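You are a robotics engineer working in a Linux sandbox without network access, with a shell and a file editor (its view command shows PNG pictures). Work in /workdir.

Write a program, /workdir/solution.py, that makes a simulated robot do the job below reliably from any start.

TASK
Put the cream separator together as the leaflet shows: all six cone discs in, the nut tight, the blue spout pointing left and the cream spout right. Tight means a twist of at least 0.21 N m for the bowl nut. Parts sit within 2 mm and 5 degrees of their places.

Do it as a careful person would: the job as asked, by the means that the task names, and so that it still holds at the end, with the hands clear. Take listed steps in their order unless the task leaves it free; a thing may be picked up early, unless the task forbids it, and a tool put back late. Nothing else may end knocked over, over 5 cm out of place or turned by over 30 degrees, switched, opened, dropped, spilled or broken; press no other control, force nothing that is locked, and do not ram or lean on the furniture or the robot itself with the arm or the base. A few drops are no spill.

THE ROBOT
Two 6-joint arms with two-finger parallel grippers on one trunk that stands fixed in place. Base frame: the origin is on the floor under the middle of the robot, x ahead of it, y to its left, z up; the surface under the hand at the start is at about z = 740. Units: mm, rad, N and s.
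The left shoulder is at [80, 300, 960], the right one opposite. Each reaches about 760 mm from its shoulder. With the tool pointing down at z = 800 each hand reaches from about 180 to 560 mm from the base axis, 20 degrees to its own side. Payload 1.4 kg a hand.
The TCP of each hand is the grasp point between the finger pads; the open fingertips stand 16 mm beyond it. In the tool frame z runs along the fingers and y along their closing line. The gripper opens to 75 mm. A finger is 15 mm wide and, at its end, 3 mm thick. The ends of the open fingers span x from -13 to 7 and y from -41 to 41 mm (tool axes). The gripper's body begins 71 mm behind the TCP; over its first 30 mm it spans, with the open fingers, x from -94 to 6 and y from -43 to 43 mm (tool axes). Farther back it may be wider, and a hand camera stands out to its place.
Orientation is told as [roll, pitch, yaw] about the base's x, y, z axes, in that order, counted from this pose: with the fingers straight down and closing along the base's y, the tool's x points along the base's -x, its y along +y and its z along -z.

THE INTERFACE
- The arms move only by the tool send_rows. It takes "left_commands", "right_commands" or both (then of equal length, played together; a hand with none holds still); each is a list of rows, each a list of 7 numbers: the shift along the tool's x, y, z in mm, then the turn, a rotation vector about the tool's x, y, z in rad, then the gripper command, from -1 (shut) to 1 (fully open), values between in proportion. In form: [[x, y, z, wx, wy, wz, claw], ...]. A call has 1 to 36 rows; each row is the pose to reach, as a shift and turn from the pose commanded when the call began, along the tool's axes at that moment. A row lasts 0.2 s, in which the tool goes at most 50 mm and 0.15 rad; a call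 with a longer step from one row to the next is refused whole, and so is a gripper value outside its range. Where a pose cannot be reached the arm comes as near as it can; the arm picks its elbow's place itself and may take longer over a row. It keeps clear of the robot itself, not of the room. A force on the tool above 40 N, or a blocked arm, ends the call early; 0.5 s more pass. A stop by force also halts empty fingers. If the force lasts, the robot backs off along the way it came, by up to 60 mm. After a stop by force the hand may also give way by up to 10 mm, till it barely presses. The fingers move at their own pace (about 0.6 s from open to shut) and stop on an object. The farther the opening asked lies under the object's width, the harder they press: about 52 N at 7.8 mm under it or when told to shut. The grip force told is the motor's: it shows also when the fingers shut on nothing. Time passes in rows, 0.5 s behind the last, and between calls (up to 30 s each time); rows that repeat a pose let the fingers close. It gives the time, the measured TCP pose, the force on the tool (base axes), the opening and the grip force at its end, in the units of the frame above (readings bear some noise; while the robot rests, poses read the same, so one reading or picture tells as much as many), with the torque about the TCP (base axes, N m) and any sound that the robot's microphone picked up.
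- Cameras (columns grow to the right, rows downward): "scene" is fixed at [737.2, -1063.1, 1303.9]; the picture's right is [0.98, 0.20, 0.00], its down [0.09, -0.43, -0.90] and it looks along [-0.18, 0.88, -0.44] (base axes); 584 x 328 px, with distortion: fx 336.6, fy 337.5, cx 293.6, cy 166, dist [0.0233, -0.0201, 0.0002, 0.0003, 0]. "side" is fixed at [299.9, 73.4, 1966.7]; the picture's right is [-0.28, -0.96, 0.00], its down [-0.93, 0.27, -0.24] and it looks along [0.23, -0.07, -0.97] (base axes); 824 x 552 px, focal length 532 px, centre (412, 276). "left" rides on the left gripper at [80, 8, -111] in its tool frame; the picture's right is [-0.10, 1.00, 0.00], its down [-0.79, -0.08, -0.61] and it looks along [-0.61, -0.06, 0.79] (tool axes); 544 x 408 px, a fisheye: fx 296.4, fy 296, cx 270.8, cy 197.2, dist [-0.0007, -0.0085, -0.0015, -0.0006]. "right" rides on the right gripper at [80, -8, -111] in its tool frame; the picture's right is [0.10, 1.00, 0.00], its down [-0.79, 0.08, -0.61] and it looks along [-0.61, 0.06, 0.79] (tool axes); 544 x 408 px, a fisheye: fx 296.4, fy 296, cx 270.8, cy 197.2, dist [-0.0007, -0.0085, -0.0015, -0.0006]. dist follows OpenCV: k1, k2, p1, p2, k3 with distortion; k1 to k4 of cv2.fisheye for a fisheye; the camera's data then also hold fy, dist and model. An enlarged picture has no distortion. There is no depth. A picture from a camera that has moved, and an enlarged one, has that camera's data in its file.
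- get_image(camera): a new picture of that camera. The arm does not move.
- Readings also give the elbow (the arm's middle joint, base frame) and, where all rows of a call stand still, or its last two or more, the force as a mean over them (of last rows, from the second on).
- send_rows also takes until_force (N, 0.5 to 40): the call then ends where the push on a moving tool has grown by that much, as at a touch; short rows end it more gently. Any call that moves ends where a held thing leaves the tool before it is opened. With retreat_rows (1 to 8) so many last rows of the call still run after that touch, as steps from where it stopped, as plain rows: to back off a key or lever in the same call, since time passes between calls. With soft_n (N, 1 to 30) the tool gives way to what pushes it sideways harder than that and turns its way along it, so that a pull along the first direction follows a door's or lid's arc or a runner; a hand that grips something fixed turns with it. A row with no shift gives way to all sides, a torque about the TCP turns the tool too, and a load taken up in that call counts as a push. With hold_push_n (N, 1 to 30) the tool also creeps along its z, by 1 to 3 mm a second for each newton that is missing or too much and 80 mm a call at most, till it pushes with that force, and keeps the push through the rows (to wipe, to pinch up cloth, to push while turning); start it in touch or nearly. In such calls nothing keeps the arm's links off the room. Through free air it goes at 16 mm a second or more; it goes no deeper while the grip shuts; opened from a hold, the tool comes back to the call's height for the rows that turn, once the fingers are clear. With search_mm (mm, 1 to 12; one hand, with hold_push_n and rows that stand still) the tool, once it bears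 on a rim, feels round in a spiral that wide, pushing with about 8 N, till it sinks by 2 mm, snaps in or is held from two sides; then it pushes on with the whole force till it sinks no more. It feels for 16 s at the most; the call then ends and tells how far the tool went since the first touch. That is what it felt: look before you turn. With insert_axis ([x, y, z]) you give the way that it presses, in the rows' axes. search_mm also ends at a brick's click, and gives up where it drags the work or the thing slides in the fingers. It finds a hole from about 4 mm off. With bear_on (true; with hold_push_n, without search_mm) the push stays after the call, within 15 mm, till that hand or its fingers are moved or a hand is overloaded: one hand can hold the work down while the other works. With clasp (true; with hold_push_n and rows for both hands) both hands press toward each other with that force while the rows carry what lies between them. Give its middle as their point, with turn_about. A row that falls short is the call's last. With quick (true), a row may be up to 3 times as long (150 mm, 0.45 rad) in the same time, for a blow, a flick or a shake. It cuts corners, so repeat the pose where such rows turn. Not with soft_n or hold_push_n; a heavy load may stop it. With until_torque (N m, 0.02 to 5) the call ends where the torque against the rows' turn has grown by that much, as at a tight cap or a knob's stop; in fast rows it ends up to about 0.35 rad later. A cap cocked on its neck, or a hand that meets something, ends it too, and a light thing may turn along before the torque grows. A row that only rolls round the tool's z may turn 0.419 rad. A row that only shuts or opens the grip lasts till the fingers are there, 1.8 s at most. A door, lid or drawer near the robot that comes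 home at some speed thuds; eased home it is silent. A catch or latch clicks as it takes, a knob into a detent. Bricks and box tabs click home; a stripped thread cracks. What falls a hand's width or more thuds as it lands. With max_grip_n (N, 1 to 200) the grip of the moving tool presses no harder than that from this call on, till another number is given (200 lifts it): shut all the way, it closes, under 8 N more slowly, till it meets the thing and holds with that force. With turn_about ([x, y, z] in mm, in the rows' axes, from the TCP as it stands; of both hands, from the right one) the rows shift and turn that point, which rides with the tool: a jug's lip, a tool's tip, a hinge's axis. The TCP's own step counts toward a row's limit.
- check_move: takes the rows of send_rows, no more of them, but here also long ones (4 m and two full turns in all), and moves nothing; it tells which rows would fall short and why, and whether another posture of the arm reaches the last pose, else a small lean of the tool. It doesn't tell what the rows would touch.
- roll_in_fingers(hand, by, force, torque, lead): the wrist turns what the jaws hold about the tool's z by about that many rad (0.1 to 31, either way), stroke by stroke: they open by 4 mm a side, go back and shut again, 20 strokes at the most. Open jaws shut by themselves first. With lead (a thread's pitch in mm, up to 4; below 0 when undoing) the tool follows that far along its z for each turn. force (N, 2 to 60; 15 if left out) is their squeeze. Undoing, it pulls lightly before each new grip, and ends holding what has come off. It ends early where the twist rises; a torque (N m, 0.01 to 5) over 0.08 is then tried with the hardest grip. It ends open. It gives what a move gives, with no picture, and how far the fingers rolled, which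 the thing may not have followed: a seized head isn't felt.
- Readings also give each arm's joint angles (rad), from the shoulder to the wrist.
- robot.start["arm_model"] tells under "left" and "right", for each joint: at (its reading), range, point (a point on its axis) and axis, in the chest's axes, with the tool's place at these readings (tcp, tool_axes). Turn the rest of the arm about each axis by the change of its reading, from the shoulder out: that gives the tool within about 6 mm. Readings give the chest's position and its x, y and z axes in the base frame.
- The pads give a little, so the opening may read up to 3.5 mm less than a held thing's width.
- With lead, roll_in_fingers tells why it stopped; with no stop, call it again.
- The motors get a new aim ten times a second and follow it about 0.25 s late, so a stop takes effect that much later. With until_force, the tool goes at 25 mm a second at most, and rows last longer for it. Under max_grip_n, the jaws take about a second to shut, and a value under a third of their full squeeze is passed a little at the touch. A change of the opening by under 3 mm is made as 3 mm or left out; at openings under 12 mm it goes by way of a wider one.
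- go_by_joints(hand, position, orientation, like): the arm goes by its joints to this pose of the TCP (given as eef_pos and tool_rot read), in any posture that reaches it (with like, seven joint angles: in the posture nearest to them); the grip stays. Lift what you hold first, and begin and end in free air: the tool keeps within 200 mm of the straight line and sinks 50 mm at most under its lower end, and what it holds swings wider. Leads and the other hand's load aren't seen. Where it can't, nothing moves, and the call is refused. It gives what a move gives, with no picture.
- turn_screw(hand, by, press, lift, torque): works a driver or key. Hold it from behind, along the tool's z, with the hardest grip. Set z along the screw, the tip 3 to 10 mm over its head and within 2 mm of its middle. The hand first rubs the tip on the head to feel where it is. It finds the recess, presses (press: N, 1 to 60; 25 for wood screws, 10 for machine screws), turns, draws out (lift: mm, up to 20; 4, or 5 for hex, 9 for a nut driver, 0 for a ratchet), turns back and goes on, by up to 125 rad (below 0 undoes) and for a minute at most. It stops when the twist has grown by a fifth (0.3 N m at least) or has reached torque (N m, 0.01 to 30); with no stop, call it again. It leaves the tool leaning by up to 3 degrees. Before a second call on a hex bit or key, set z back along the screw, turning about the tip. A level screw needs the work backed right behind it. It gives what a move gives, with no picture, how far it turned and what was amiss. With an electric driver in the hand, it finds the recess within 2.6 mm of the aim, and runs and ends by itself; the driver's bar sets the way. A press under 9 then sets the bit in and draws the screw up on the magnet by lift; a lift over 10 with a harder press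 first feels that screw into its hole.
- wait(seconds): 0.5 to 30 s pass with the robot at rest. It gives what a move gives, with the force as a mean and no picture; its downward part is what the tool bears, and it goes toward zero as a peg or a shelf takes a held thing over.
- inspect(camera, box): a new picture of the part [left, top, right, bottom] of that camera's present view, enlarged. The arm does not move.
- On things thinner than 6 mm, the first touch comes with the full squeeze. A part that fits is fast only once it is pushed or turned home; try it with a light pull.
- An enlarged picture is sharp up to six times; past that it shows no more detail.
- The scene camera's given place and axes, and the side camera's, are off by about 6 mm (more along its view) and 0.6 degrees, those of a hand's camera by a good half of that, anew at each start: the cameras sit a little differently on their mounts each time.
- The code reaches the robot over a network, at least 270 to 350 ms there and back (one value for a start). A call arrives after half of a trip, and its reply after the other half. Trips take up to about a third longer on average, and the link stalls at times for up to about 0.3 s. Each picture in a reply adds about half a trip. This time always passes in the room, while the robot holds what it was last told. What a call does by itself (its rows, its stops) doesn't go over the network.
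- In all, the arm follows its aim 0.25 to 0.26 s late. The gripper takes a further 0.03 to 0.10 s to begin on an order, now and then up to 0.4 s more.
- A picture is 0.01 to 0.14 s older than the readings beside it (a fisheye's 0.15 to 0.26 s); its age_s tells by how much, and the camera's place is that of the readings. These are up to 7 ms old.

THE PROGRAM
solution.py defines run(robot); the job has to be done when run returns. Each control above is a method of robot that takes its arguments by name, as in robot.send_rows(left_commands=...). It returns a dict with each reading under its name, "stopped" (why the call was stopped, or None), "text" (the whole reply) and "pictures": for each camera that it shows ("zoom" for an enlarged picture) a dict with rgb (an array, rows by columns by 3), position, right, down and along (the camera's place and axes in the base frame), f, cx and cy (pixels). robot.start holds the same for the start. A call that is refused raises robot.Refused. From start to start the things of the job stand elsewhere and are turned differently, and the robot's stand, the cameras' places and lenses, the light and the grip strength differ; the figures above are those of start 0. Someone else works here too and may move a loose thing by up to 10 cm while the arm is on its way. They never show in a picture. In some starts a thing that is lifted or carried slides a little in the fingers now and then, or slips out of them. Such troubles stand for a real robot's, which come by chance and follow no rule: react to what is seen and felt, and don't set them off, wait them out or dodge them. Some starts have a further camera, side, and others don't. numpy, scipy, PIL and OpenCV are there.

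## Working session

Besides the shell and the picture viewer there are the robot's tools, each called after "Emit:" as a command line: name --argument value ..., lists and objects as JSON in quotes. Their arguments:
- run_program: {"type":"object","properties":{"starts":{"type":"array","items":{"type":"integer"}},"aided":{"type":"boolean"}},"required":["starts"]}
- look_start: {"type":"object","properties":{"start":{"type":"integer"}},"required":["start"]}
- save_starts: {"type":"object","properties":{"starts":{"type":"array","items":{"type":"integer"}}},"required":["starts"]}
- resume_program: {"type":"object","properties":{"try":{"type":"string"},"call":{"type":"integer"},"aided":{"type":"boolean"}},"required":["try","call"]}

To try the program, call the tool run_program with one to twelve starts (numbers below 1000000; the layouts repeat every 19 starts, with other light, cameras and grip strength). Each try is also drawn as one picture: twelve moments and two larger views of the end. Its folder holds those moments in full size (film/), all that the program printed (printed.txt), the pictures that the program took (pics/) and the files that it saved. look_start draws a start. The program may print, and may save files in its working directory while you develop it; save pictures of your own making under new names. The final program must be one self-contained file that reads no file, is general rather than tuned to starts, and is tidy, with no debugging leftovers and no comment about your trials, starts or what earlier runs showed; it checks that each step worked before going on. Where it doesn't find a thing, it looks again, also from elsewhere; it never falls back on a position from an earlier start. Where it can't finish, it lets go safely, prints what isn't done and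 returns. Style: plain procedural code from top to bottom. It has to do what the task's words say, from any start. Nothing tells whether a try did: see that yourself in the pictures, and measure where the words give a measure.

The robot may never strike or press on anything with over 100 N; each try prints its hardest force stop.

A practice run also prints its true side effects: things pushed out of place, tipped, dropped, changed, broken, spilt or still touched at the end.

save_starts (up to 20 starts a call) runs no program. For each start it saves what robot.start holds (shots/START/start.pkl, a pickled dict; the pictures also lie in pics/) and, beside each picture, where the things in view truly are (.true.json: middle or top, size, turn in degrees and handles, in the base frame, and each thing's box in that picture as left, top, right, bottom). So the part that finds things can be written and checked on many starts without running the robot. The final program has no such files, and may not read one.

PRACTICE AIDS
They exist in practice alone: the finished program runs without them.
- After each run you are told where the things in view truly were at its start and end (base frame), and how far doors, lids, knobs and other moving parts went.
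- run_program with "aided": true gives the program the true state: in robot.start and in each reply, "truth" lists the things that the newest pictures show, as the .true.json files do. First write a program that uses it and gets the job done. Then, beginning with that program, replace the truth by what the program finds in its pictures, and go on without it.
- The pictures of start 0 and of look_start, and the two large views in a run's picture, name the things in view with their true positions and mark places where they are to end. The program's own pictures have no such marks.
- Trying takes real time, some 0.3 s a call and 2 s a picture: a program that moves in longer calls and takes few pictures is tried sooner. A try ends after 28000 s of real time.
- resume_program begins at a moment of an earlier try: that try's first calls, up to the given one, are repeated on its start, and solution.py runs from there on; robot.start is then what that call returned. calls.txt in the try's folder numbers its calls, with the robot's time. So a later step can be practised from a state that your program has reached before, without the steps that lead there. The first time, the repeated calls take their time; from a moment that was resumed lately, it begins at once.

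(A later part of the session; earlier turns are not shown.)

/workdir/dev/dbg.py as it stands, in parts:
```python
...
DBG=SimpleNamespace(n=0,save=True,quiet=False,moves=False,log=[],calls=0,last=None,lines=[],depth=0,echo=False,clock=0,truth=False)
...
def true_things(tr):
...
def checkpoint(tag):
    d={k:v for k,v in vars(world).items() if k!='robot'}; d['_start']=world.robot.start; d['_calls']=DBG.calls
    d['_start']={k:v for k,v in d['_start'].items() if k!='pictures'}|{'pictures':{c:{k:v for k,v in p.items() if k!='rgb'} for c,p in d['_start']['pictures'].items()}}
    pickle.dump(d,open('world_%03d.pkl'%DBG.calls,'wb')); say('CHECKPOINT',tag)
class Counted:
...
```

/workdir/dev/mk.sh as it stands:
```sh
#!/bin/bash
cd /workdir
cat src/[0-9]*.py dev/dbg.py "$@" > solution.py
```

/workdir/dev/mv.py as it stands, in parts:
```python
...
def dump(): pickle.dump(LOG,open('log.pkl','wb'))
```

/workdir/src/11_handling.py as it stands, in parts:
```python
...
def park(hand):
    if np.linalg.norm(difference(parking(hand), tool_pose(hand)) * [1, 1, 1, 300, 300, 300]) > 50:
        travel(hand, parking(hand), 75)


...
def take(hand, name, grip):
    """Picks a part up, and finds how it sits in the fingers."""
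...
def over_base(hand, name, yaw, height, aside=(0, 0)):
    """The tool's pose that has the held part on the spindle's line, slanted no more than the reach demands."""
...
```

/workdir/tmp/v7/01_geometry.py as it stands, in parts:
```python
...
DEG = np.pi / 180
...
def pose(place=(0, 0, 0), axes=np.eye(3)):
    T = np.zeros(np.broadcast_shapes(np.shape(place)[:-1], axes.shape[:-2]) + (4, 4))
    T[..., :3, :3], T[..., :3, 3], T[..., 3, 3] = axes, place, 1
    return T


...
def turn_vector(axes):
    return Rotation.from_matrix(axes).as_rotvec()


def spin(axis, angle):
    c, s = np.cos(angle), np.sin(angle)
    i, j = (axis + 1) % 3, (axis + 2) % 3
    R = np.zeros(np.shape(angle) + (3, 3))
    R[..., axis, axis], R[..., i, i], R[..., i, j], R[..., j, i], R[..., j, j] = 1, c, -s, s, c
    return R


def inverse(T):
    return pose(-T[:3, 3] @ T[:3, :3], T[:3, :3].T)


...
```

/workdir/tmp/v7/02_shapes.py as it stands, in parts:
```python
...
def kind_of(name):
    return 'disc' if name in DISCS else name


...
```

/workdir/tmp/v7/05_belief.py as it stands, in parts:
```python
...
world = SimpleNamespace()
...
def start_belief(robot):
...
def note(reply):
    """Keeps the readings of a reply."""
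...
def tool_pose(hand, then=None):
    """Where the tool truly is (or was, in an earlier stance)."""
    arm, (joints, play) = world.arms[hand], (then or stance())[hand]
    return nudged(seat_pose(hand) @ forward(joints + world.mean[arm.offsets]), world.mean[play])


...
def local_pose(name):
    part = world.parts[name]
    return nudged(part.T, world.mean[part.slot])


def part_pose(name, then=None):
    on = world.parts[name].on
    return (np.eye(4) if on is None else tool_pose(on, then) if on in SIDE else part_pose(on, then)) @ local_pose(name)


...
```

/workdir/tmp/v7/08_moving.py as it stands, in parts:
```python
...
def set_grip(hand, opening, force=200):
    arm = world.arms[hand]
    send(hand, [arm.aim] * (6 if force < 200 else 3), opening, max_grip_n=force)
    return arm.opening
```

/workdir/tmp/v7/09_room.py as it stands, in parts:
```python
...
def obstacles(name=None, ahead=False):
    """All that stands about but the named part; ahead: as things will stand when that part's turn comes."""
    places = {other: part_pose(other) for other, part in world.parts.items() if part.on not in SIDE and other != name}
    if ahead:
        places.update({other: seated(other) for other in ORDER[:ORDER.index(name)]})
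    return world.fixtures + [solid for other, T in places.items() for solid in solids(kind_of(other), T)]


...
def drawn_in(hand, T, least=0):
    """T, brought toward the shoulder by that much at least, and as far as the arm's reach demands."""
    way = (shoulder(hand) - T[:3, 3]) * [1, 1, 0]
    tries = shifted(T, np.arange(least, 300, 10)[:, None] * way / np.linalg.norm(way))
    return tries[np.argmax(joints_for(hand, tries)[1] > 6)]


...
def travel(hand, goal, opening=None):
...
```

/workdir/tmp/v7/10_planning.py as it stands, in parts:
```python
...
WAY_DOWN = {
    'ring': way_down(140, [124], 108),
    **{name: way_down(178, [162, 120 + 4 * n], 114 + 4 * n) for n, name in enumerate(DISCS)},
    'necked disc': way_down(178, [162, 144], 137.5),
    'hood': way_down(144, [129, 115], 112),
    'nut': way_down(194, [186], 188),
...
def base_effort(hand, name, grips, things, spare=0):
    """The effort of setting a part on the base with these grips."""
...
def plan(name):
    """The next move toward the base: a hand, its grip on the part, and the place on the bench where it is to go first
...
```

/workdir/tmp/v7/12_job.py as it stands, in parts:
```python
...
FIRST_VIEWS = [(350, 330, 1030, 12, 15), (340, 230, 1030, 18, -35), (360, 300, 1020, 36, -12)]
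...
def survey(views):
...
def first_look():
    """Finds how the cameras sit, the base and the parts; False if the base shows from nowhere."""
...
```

```bash
cd /workdir && for r in 030_start39 048_start121; do echo == $r; grep -n -A14 "held thing left" runs/$r/trace.txt | cut -c1-190 | head -24; done; grep -h "held thing left" runs/0[345]*/trace.txt | cut -c1-70
```

```text
== 030_start39
234:[259]     STOPPED stopped in row 22 (right hand): the held thing left the tool; the commanded pose is now the measured one
235-[260]   < set_on False
236-[260]   > make_ready disc 5
237-[260]     > find_again disc 5
238-[274]       see#122 r w can fit 0.71 OK at [ 702.1 -533.8  737.4] axis [-0.5  0.4] inno [-1.3 -0.6  5.6]
239-[274]       see#123 r w can fit 0.72 OK at [ 701.3 -533.   737.3] axis [-0.8  0.6] inno [ 0.1 -2.1  4.5]
240-[274]       see#124 r w can fit 0.72 OK at [ 698.  -531.7  739.4] axis [-0.9  0.6] inno [-0.7 -1.6 -0.8]
241-[274]       see#125 l w can fit 0.00 NO at [ 698.  -531.7  739.4] axis [-0.6  0.5] inno [0. 0. 0.]
242-[274]       see#126 l w can fit 0.00 NO at [ 698.  -531.7  739.4] axis [-0.6  0.5] inno [0. 0. 0.]
243-[274]       see#127 l w can fit 0.79 OK at [ 697.7 -531.   739.8] axis [-0.4  0.1] inno [-0.1  4.2 -0.8]
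244-[274]       see#128 r w cream spout fit 0.73 OK at [ 554.3 -256.   742.8] axis [-0.7  0.1] yaw -97.8 inno [ 1.4  3.6 -5.4]
245-[274]       see#129 r w cream spout fit 0.71 OK at [ 554.4 -255.4  742.9] axis [-0.7  0.1] yaw -97.8 inno [ 2.5  2.1 -5.6]
246-[274]       see#130 r w cream spout fit 0.72 OK at [ 553.8 -255.4  743.7] axis [-0.7  0.1] yaw -97.8 inno [-0.4  1.7 -7.3]
247-[274]       see#131 l w cream spout fit 0.67 OK at [ 556.4 -254.1  739.5] axis [-0.6  0.3] yaw -97.3 inno [-4.9  3.1 -3.6]
248-[274]       see#132 l w cream spout fit 0.64 OK at [ 559.  -257.7  737. ] axis [-0.5  0.3] yaw -97.5 inno [-1.3 -1.4  3.2]
== 048_start121
463:[355]     STOPPED stopped in row 10 (right hand): the held thing left the tool; the commanded pose is now the measured one
464-[357]     see#264 r z nut fit 0.43 OK at [643.9 -48.2 957.8] axis [-10.4  -3.3] inno [ 2.2 -1.  -3.8]
465-[357]     see#265 r z nut fit 0.52 NO at [636.9 -54.7 953.6] axis [13.5 -4.1] inno [  1.8  -5.8 -13.1]
466-[357]     see#266 r z base fit 0.73 OK at [645.3 -48.8 740.9] axis [-0.1 -0. ] inno [-0.3  0.7  0.3]
467-[357]     see#267 r z hood fit 0.84 OK at [645.1 -48.4 852.8] axis [-0.2 -0.1] inno [ 0.1  0.3 -0.2]
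468-[358]     see#268 l z base fit 0.35 NO at [647.6 -51.9 738.5] axis [-0.2  0.1] inno [-1.8 -2.3  3.1]
469-[358]     see#269 l z hood fit 0.32 NO at [645.9 -49.8 852.1] axis [-0.4 -0.3] inno [-1.  -0.7  1.3]
470-[358]     see#270 l z nut fit 0.05 NO at [645.7 -47.7 956.9] axis [-10.4  -3.4] inno [ 0.2 -0.2  0.5]
471-[358]     see#271 l z nut fit 0.18 NO at [648.7 -45.8 951.2] axis [-9.8 -2.4] inno [ 2.9 -6.3  1.2]
472-[362]     lined nut [  3.4   1.8 209. ] axis [-10.3  -2.9]
473-[364]     see#272 r z nut fit 0.37 NO at [644.3 -49.  937.5] axis [-7.4 -4. ] inno [ 0.7 -0.1 -3.1]
474-[364]     see#273 r z nut fit 0.78 OK at [645.6 -48.9 929.3] axis [-0.2 -0.1] inno [ 2.3 -8.2 -1.5]
475-[364]     see#274 r z base fit 0.92 OK at [645.4 -48.8 740.7] axis [-0.2 -0.1] inno [-0.4  0.6  0.9]
476-[364]     see#275 r z hood fit 0.87 OK at [645.1 -48.4 852.8] axis [-0.1 -0. ] inno [ 0.   0.  -0.1]
477-[365]     see#276 l z base fit 0.33 NO at [648.6 -53.5 737.9] axis [-0.2  0.1] inno [-2.7 -3.   4.8]
--
1009:[751]     STOPPED stopped in row 18 (right hand): the held thing left the tool; the commanded pose is now the measured one
1010-[752]   < set_on False
1011-[752]   > make_ready float
1012-[752]     > find_again float
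1013-[766]       see#583 r w can fit 0.70 OK at [ 733.9 -447.1  739.2] axis [-0.1 -0.2] inno [-0.3 -1.4  3.9]
1014-[766]       see#584 r w can fit 0.69 OK at [ 733.7 -446.9  738.5] axis [-0.2 -0.1] inno [ 0.1 -3.3  4.2]
1015-[766]       see#585 r w can fit 0.67 OK at [ 733.2 -446.8  738.9] axis [-0.2 -0.1] inno [-0.8 -0.8  3.5]
1016-[766]       see#586 l w can fit 0.71 OK at [ 732.  -450.7  738.8] axis [-0.2 -0.3] inno [-10.7  -2.1   2.4]
[259]     STOPPED stopped in row 22 (right hand): the held thing left 
[370]     STOPPED stopped in row 22 (left hand): the held thing left t
[357]     STOPPED stopped in row 11 (right hand): the held thing left 
[783]     STOPPED stopped in row 3 (right hand): the held thing left t
[343]     STOPPED stopped in row 7 (right hand): the held thing left t
[529]     STOPPED stopped in row 7 (right hand): the held thing left t
[432]     STOPPED stopped in row 9 (right hand): the held thing left t
[496]     STOPPED stopped in row 10 (right hand): the held thing left 
[355]     STOPPED stopped in row 10 (right hand): the held thing left 
[751]     STOPPED stopped in row 18 (right hand): the held thing left 
[243]     STOPPED stopped in row 8 (right hand): the held thing left t
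[224]     STOPPED stopped in row 7 (right hand): the held thing left t
[272]     STOPPED stopped in row 8 (left hand): the held thing left th
[492]     STOPPED stopped in row 8 (left hand): the held thing left th
```

```bash
cd /workdir && cat dev/dbg.py; ls dev; cat src/03_pictures.py; sed -n 60,135p src/02_shapes.py
```

```text
# ---- development aids (never part of the final program)
import pickle, time, functools
NAME={'sealing ring':'ring','cone disc':'disc','bowl hood':'hood','bowl nut':'nut','float chamber':'chamber','milk can':'can'}
DBG=SimpleNamespace(n=0,save=True,quiet=False,moves=False,log=[],calls=0,last=None,lines=[],depth=0,echo=False,clock=0,truth=False)
np.set_printoptions(suppress=True,precision=1,linewidth=170)
def say(*a):
    line=' '.join(str(x) for x in a); DBG.lines.append('[%d] '%DBG.calls+'  '*DBG.depth+line)
    if DBG.echo: print(DBG.lines[-1])
    else: open('trace.txt','a').write(DBG.lines[-1]+'\n')
def true_things(tr):
    out=[]
    for t in tr:
        k=NAME.get(t['name'],t['name'])
        if k not in SECTION: continue
        y=t['yaw']*DEG; c=np.array(t['centre'][:2])
        if k.endswith('spout'): c=c-37*np.array([np.cos(y),np.sin(y)])
        out.append([k,pose([*c,t['foot_top_z'][0]],spin(2,y)),t])
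    return out
_match=match
def match(picture,expected,prior,edges_at):
    r=_match(picture,expected,prior,edges_at); DBG.match=(r[0],expected,edges_at); return r
_refine=refine
def refine(picture,T,expected,prior,edges_at):
    r=_refine(picture,T,expected,prior,edges_at); DBG.match=(r[0],expected,edges_at); return r
_observe=observe_solid
def observe_solid(picture,name,shape,need):
    fit=_observe(picture,name,shape,need); T,E,edges_at=DBG.match
    if DBG.quiet: return fit
    DBG.n+=1; W=eye_pose(picture)@T
    say('see#%d'%DBG.n,picture['hand'][0],'z' if picture.get('model') is None else 'w',name+'-tube'*(shape=='tube'),'fit %.2f'%fit,'OK' if fit>=need else 'NO','at',W[:3,3],'axis',W[:2,2]/DEG,*(['yaw %.1f'%(yaw_of(W)/DEG)] if 'spout' in name else []),'inno',difference(T,E)[:3])
    if DBG.save:
        im=(255*(picture['rgb']/255.)**0.7).astype(np.uint8)
        for u in drawn(picture,T,edges_at(T,5))[0]: cv2.circle(im,(int(u[0]*8),int(u[1]*8)),6,(0,255,0) if fit>=need else (255,0,0),-1,cv2.LINE_AA,3)
        im=np.ascontiguousarray(im[::-1,::-1]); cv2.putText(im,'%d %s %.2f'%(DBG.n,name,fit),(4,16),0,0.55,(255,255,0),1)
        cv2.imwrite('see_%03d.jpg'%DBG.n,im[...,::-1],[1,80])
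    return fit
def tell(hand,what=''):
    a=world.arms[hand]; T=tool_pose(hand)
    say(what,hand[0],'tcp',T[:3,3],'open %.1f'%a.opening,'F',np.array(DBG.last[hand+'_ft_force']))
def truth_now(*kinds):
    r=world.robot.get_image(camera='side' if 'side' in world.robot.start['pictures'] else 'scene')
    for k,T,t in true_things(r.get('truth',[])):
        if k in kinds: say('TRUE',k,T[:3,3],'top',t['foot_top_z'][1],'tilt',t['tilt'],'yaw',t['yaw'])
def snap(tag,cam='scene',X=None,half=25):
    p=world.robot.start['pictures'][cam]; c=project(p,carry_points(inverse(camera_pose(p)),np.array(X,float)))
    im=world.robot.inspect(camera=cam,box=[int(c[0]-half),int(c[1]-half),int(c[0]+half),int(c[1]+half)])['pictures']['zoom']['rgb']
    cv2.imwrite('snap_%s.jpg'%tag,(255*(im/255.)**0.7).astype(np.uint8)[...,::-1])
def checkpoint(tag):
    d={k:v for k,v in vars(world).items() if k!='robot'}; d['_start']=world.robot.start; d['_calls']=DBG.calls
    d['_start']={k:v for k,v in d['_start'].items() if k!='pictures'}|{'pictures':{c:{k:v for k,v in p.items() if k!='rgb'} for c,p in d['_start']['pictures'].items()}}
    pickle.dump(d,open('world_%03d.pkl'%DBG.calls,'wb')); say('CHECKPOINT',tag)
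class Counted:
    def __init__(s,robot,start=None): s.r=robot; s.start=start or robot.start; s.Refused=robot.Refused
    def __getattr__(s,k):
        f=getattr(s.r,k)
        def g(**kw):
            try: r=f(**kw)
            except s.Refused as e: say('REFUSED',k,e); raise
            DBG.calls+=1; DBG.last=r if 'left_ft_force' in r else DBG.last; DBG.clock=r.get('clock',DBG.clock)
            if r.get('truth'): DBG.truth=r['truth']
            if r.get('stopped'): say('STOPPED',r['stopped'])
            if r.get('sound'): say('SOUND',r['sound'])
            if k=='wait': say('wait')
            return r
        return g
def restore(robot,path):
    d=pickle.load(open(path,'rb')); DBG.calls=d.pop('_calls'); st=d.pop('_start'); vars(world).update(d); world.robot=Counted(robot,st)
    if 'left_eef_pos' in robot.start: note(robot.start)
def short(x):
    if isinstance(x,SimpleNamespace): return '{'+' '.join('%s=%s'%(k,'%.0f'%(v/DEG) if k in('tilt','heading','slant') else short(v)) for k,v in vars(x).items())+'}'
    if isinstance(x,np.ndarray): return '<%s y%.0f>'%(x[:3,3].round(),yaw_of(x)/DEG) if x.shape==(4,4) else str(x) if x.size<8 else '..'
    if isinstance(x,(float,np.floating)): return '%.1f'%x
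    if isinstance(x,(list,tuple)): return '('+','.join(short(v) for v in x[:4])+')'
    if isinstance(x,dict): return '..'
    return getattr(x,'__name__',None) or str(x)
def traced(name,quiet=False,after=None,before=None):
    if name not in globals(): return
    f=globals()[name]
    def g(*a,**k):
        if before: before(*a,**k)
        say('>',name,*map(short,a)); DBG.depth+=1; q=DBG.quiet; DBG.quiet=q or quiet
        try: r=f(*a,**k)
        finally: DBG.depth-=1; DBG.quiet=q
        if r is not None: say('<',name,short(r))
        if after: after(r,*a,**k)
        return r
    globals()[name]=g
def watched(name,after):
    if name not in globals(): return
    f=globals()[name]
    def g(*a,**k):
        r=f(*a,**k); after(r,*a,**k); return r
    globals()[name]=g
armfit.py
armreg.py
armreg2.py
base.py
bias.py
calib.py
can1.py
can2.py
can3.py
canfit.py
col.py
core.py
dbg.py
dep.py
det1.py
det2.py
det3.py
det4.py
det5.py
det6.py
det7.py
e1.py
e2.py
e3.py
fing.py
fl1.py
fl2.py
fl3.py
floatfit.py
fr.py
full.py
h11.py
kin.py
lag.py
lag2.py
lay.py
lead.py
match.py
meas1.py
meas2.py
meas3.py
mk.sh
mv.py
mv2.py
mv3.py
mv4.py
nest.py
nest2.py
nx.py
off1.py
off2.py
off3.py
over.txt
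plan1.py
plan2.py
plot.py
rc.py
res.py
s1.py
s2.py
sagfit.py
shape.py
short.py
show.py
st1.py
st2.py
st3.py
st4.py
st5.py
sub.py
t1.py
t2.py
t3.py
top.py
tub1.py
tub2.py
tub3.py
tub4.py
tub5.py
tub6.py
tube.py
up.py
wall.py
watch.py
x0.py
x1.py
x2.py
x3.py
x4.py
x5.py
x6.py
x7.py
x8.py
x9.py
y1.py
y2.py
y3.py
y4.py
y5.py
y6.py
y7.py
# ---------------------------------------------------------------- pictures and edges

BINS = 12


def project(picture, points):
    """Pixels of points given in the camera's frame."""
    x, y, z = np.moveaxis(points, -1, 0)
    if picture.get('model') == 'fisheye':
        r = np.hypot(x, y) + 1e-9
        angle = np.arctan2(r, z)
        scale = angle * np.polyval([*picture['dist'][::-1], 1], angle ** 2) / r
    else:
        scale = 1 / np.maximum(z, 1)
        if picture.get('dist') is not None:
            scale = scale * np.polyval([*picture['dist'][1::-1], 1], np.minimum((x * x + y * y) * scale ** 2, 2))
    return np.stack([picture['f'] * x * scale + picture['cx'],
                     picture.get('fy', picture['f']) * y * scale + picture['cy']], -1)


def camera_pose(picture):
    u, _, vt = np.linalg.svd(np.array([picture['right'], picture['down'], picture['along']], float).T)
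    return pose(picture['position'], u @ vt)


def sample(image, pixels):
    pixels = pixels.astype(np.float32)
    return cv2.remap(image, pixels[..., 0], pixels[..., 1], cv2.INTER_LINEAR, borderMode=cv2.BORDER_REPLICATE)


def find_edges(picture):
    """Adds a softened picture, and maps of its thin edges and of their directions."""
    soft = cv2.GaussianBlur(np.sqrt(picture['rgb'].astype(np.float32) + 4), (0, 0), 0.9)
    gx, gy = cv2.Sobel(soft, -1, 1, 0) / 8, cv2.Sobel(soft, -1, 0, 1) / 8
    xx, xy, yy = [cv2.GaussianBlur(a.sum(2), (0, 0), 0.8) for a in (gx * gx, gx * gy, gy * gy)]
    size, angle = np.sqrt(np.hypot(xx - yy, 2 * xy)), 0.5 * np.arctan2(2 * xy, xx - yy)
    noise = float(np.percentile(np.sqrt(xx + yy), 35))
    grid = np.stack(np.meshgrid(np.arange(size.shape[1]), np.arange(size.shape[0])), -1).astype(np.float32)
    across = np.stack([np.cos(angle), np.sin(angle)], -1)
    near = {k: sample(size, grid + k * across) for k in (-3, -1, 1, 3)}
    sharp = size - 0.7 * np.minimum(near[3], near[-3])
    edge = (size >= np.maximum(near[1], near[-1])) * sharp ** 2 / (sharp ** 2 + (2 * noise + 0.03) ** 2)
    edge = edge / np.abs(across).max(2) * picture['free']
    picture.update(soft=soft, noise=noise, levels={}, thin=edge, direction=angle * BINS / np.pi % BINS)


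def edge_level(picture, blur):
    """The edges of each direction, spread by `blur` pixels, less their local mean so that clutter scores nothing."""
    if blur not in picture['levels']:
        shrink, maps = max(1, blur // 2), []
        for k in range(BINS):
            off = BINS / 2 - np.abs(np.abs(picture['direction'] - k) - BINS / 2)
            edge = picture['thin'] * np.clip(1.5 - off, 0, 1)
            edge = edge[:edge.shape[0] // shrink * shrink, :edge.shape[1] // shrink * shrink]
            edge = cv2.resize(edge, None, fx=1 / shrink, fy=1 / shrink, interpolation=cv2.INTER_AREA)
            edge = np.minimum(cv2.GaussianBlur(edge, (0, 0), blur / shrink) * blur * 2.5, 1)
            window = (8 * blur // shrink) | 1
            maps.append(np.pad(edge - 0.7 * cv2.blur(edge, (window, window)), 1))
        picture['levels'][blur] = shrink, np.array(maps, np.float16)
    return picture['levels'][blur]


def edge_score(picture, blur, pixels, normals, weights):
    """How well outlines (one to each row of pixels) lie on the picture's edges, from 0 to about 0.7."""
    shrink, maps = edge_level(picture, blur)
    _, rows, columns = maps.shape
    direction = np.round(np.arctan2(normals[:, 1], normals[:, 0]) * BINS / np.pi).astype(np.int32) % BINS
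    x = np.clip((pixels[..., 0] + 0.5) / shrink + 1, 0, columns - 1).astype(np.int32)
    y = np.clip((pixels[..., 1] + 0.5) / shrink + 1, 0, rows - 1).astype(np.int32)
    return maps.ravel()[(direction * rows + y) * columns + x] @ (weights / weights.sum()).astype(np.float32)


def drawn(picture, T, edges):
    """Edges of a body whose pose in the camera is T: pixels, normals, weights, and how the pixels move with T."""
    points = carry_points(T, edges[0])
    pixels = project(picture, points)
    rows, columns = picture['free'].shape
    at = np.clip(np.round(pixels).astype(int), 0, [columns - 1, rows - 1])
    keep = picture['free'][at[:, 1], at[:, 0]] & (points[:, 2] > 5)
    points, pixels = points[keep], pixels[keep]
    slope = np.stack([project(picture, points + 0.05 * e) - pixels for e in np.eye(3)], -1) / 0.05
    along = np.einsum('nij,nj->ni', slope, edges[1][keep] @ T[:3, :3].T)
    normals = np.c_[along[:, 1], -along[:, 0]] / (np.linalg.norm(along, axis=1, keepdims=True) + 1e-9)
    moves = np.concatenate([slope, np.cross((points - T[:3, 3])[:, None], slope)], -1)
    return pixels, normals, edges[2][keep], moves


def best_few(guesses, scores, count, scale, spacing):
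    order = np.argsort(-scores)[:600]
    guesses, scores = guesses[order], scores[order]
    alive, kept = np.ones(len(order), bool), []
    while alive.any() and len(kept) < count:
        kept.append(np.argmax(alive))
        alive &= np.linalg.norm((guesses - guesses[kept[-1]]) * scale, axis=1) > spacing
    return guesses[kept], scores[kept]


def search(picture, pixels, normals, weights, moves):
    """The best few changes, in standard deviations, that lay the outline on the picture's edges; coarse to fine."""
    across = np.einsum('ni,nik->nk', normals, moves)
    values, modes = np.linalg.eigh((across * weights[:, None]).T @ across / weights.sum())
    reach = np.sqrt(np.maximum(values[-6:], 1e-9))
    modes = modes[:, -6:]
    flat = (moves @ modes).reshape(-1, len(reach)).T.astype(np.float32)
    pixels = pixels.astype(np.float32)

    def score(guesses, blur):
        placed = pixels + (guesses.astype(np.float32) @ flat).reshape(len(guesses), -1, 2)
        return edge_score(picture, blur, placed, normals, weights) - 0.004 * (guesses ** 2).sum(1)

    blur = 1
    while blur < 32 and np.prod(np.maximum(1, 5 * reach / blur)) > 6000:
        blur *= 2
    counts = np.maximum(1, np.round(5.2 * reach / blur)).astype(int)
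    guesses = np.stack(np.meshgrid(*[(np.arange(n) - (n - 1) / 2) * 5.4 / n for n in counts]), -1)
    guesses = guesses.reshape(-1, len(reach))
    guesses = guesses[(guesses ** 2).sum(1) < 12]
    scores, count, dice = score(guesses, blur), 24, np.random.default_rng(0)
    while blur:
        guesses = best_few(guesses, scores, count, reach, 1.5 * blur)[0]
        finer = max(1, blur // 2)
        scores = score(guesses, finer)
        for spread in (0.6, 0.4, 0.25):
            tries = dice.normal(size=(len(guesses), 50, len(reach))) * spread * np.minimum(blur / reach, 1.3)
            tries += guesses[:, None]
            results = score(tries.reshape(-1, len(reach)), finer).reshape(len(guesses), -1)
            better = results.max(1) > scores
            guesses[better] = tries[np.arange(len(guesses)), results.argmax(1)][better]
            scores = np.maximum(scores, results.max(1))
        blur, count = blur // 2, max(8, count * 2 // 3)
    return best_few(guesses, scores, 3, reach, 2)[0] @ modes.T


def edge_offsets(picture, pixels, normals, half):
    """How far along each normal the nearest clear edge lies, and how clear it is."""
    steps = np.arange(-half - 1, half + 2)
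    line = pixels[:, None] + steps[:, None] * normals[:, None]
    sideways = np.c_[-normals[:, 1], normals[:, 0]][:, None]
    strip = sum(sample(picture['soft'], line + k * sideways) for k in (-2, -1, 0, 1, 2)) / 5
    contrast = np.linalg.norm(strip[:, 2:] - strip[:, :-2], axis=2)
    a, b, c = contrast[:, :-2], contrast[:, 1:-1], contrast[:, 2:]
    merit = ((b >= a) & (b > c)) * b / (b + 0.3) * np.exp(-0.5 * (steps[2:-2] / (0.6 * half)) ** 2)
    at = np.arange(len(merit)), merit.argmax(1)
    a, b, c = a[at], b[at], c[at]
    offsets = steps[2:-2][at[1]] + np.clip(0.5 * (a - c) / np.minimum(a - 2 * b + c, -1e-6), -0.5, 0.5)
    return offsets, (merit[at] > 0) * b * b / (b * b + (3 * picture['noise'] + 0.08) ** 2)


    slope = (r1 - r0) / (z1 - z0)
    u, v = r0 + slope * (points[:, 2] - z0), slope * sight[:, 2]
    a = (sight[:, :2] ** 2).sum(1) - v * v
    b = (points[:, :2] * sight[:, :2]).sum(1) - u * v
    c = (points[:, :2] ** 2).sum(1) - u * u
    covered = np.zeros(len(points), bool)
    with np.errstate(all='ignore'):
        root = np.sqrt(b * b - a * c)
        for s in ((-b - root) / a, (-b + root) / a):
            z = points[:, 2] + s * sight[:, 2]
            covered |= ((s > 0) & (s < 1) & ((z - z0) * (z - z1) < 0)).any(0)
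    return covered


def unblocked(points, blockers):
    """Which points none of the turned shapes hides (points and poses in the camera's frame)."""
    shown = np.ones(len(points), bool)
    for shape, T in blockers:
        shown &= ~hidden(carry_points(inverse(T), points), inverse(T)[:3, 3], SECTION[shape])
    return shown


def turned_edges(kind, eye, step):
    """The edges of a turned shape that show from the eye: points, directions and weights in its frame."""
    section = SECTION[kind]
    corner, weight = section[:, :2], section[:, 2]
    side = np.roll(corner, -1, 0) - corner
    length = np.linalg.norm(side, axis=1)
    normal = np.c_[side[:, 1], -side[:, 0]] / length[:, None]
    rows = []
    for i in np.flatnonzero(weight):
        count = max(12, int(2 * np.pi * corner[i, 0] / step))
        angle = np.arange(count) * 2 * np.pi / count
        toward = np.c_[eye[0] * np.cos(angle) + eye[1] * np.sin(angle), np.full(count, eye[2])] - corner[i]
        crease = (toward @ normal[i] > 0) & (toward @ normal[i - 1] > 0)
        strength = weight[i] * np.where(crease, 0.05 if kind == 'ring' else 0.6, 1)
        rows.append(np.c_[angle, strength, np.tile(np.r_[corner[i], normal[i] + normal[i - 1], 0, 0, 1], (count, 1))])
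        if normal[i, 0] < 0.2 or length[i] < 2 or not weight[(i + 1) % len(weight)]:
            continue
        graze = (normal[i] @ corner[i] - normal[i, 1] * eye[2]) / (normal[i, 0] * np.hypot(*eye[:2]) + 1e-9)
        if abs(graze) < 0.98:
            count = max(1, int(length[i] / step))
            along = corner[i] + (np.arange(count)[:, None] + 0.5) / count * side[i]
            for sign in (-1, 1):
                angle = np.arctan2(eye[1], eye[0]) + sign * np.arccos(graze)
                rows.append(np.c_[np.tile([angle, 1], (count, 1)), along,
                                  np.tile(np.r_[normal[i], side[i] / length[i], 0], (count, 1))])
    angle, strength, r, z, out_r, out_z, run_r, run_z, around = np.vstack(rows).T
    c, s = np.cos(angle), np.sin(angle)
    points = np.c_[r * c, r * s, z]
    shown = ~hidden(points + 0.1 * np.c_[out_r * c, out_r * s, out_z], eye, section)
    return points[shown], np.c_[run_r * c - around * s, run_r * s + around * c, run_z][shown], strength[shown]


def part_edges(kind, shape, T, step, blockers):
    """The edges of one of a part's solids that show past its other solid and the blockers, in the part's frame.
    T and the blockers' poses are in the camera's frame."""
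    local = dict(solids(kind, np.eye(4)))[shape]
    points, directions, weights = turned_edges(shape, inverse(T @ local)[:3, 3], step)
    shown = unblocked(0.998 * carry_points(T @ local, points), [s for s in solids(kind, T) if s[0] != shape] + blockers)
    return carry_points(local, points[shown]), directions[shown] @ local[:3, :3].T, weights[shown]


def finger_edges(opening):
    points, directions = [], []
    tip = FINGER_OUTER[0] * [1, 0, 1] + [[0, 0.5, 0], [0, 2, 0]]
    for line, counts in ((FINGER_INNER, (3, 10, 5)), (FINGER_OUTER, (10, 6, 3, 3)), (tip, (4,))):
        for a, b, count in zip(line, line[1:], counts):
            along = a + (np.arange(count)[:, None] + 0.5) / count * (b - a) + [0, opening / 2, 0]
            for sign in (1, -1):
                points.append(along * [1, sign, 1])
                directions.append(np.tile((b - a) / np.linalg.norm(b - a) * [1, sign, 1], (count, 1)))
    points = np.vstack(points)
    return points, np.vstack(directions), np.ones(len(points))
```

```bash
cd /workdir && cat > dev/drop.py <<'E'
DBG.save=False; DBG.drop=None
_send0=send
def send(hand,aims,opening=None,**o):
    if DBG.drop is None: return _send0(hand,aims,opening,**o)
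    arm=world.arms[hand]; k=min(DBG.drop,len(aims)-8); DBG.drop=None; aims=aims[:k+3]
    g=float(np.clip((arm.opening+7)/37.5-1,-1,1))
    rows=[[*map(float,T[:3,3]),*map(float,turn_vector(T[:3,:3])),arm.grip if i<k-1 else g] for i,T in enumerate(inverse(arm.aim)@T for T in aims)]
    r=note(world.robot.send_rows(**{hand+'_commands':rows})); arm.aim,arm.moved,arm.grip=aims[-1],True,g
    DBG.at=(tool_pose(hand)[:3,3],k); r['stopped']='dropped'; return r
def run(robot):
    robot=Counted(robot); start_belief(robot); first_look(); dice=np.random.default_rng(int(abs(part_pose('can')[0,3])*1000))
    for name in ('disc 1','disc 2','necked disc','hood','nut','float'):
        if name not in world.parts: continue
        step=plan(name)
        if step is None or not take(step.hand,name,step.grip): continue
        hand=step.hand; turns=np.arange(96)*3.75*DEG
        costs=base_effort(hand,name,pose(axes=spin(2,turns))@inverse(local_pose(name)),obstacles(),spare=3)
        DBG.drop=int(dice.integers(6,15)); frm=part_pose(name)[:3,3]
        travel(hand,drawn_in(hand,over_base(hand,name,turns[costs.argmin()],WAY_DOWN[name].arrival)))
        h=part_pose(name)[:3,3]; del world.parts[name]; set_grip(hand,75); park(hand)
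        r=world.robot.get_image(camera='scene')
        for k,T,t in true_things(r.get('truth',[])):
            if k==kind_of(name) and (k!='disc' or abs(t['centre'][2]-769)>1.5): print(name,'from',frm.round(),'at',h.round(),'row',DBG.at[1],'->',t['centre'],'tilt',t['tilt'])
    checkpoint('dropped')
    pics=survey(FIRST_VIEWS); tr=world.robot.get_image(camera='scene')['truth']
    d={k:v for k,v in vars(world).items() if k!='robot'}
    pickle.dump((d,[{k:v for k,v in p.items() if k not in('soft','thin','direction','levels','free','noise')} for p in pics],tr),open('survey.pkl','wb'))
E
dev/mk.sh dev/full.py dev/drop.py
```

```text
(no output)
```

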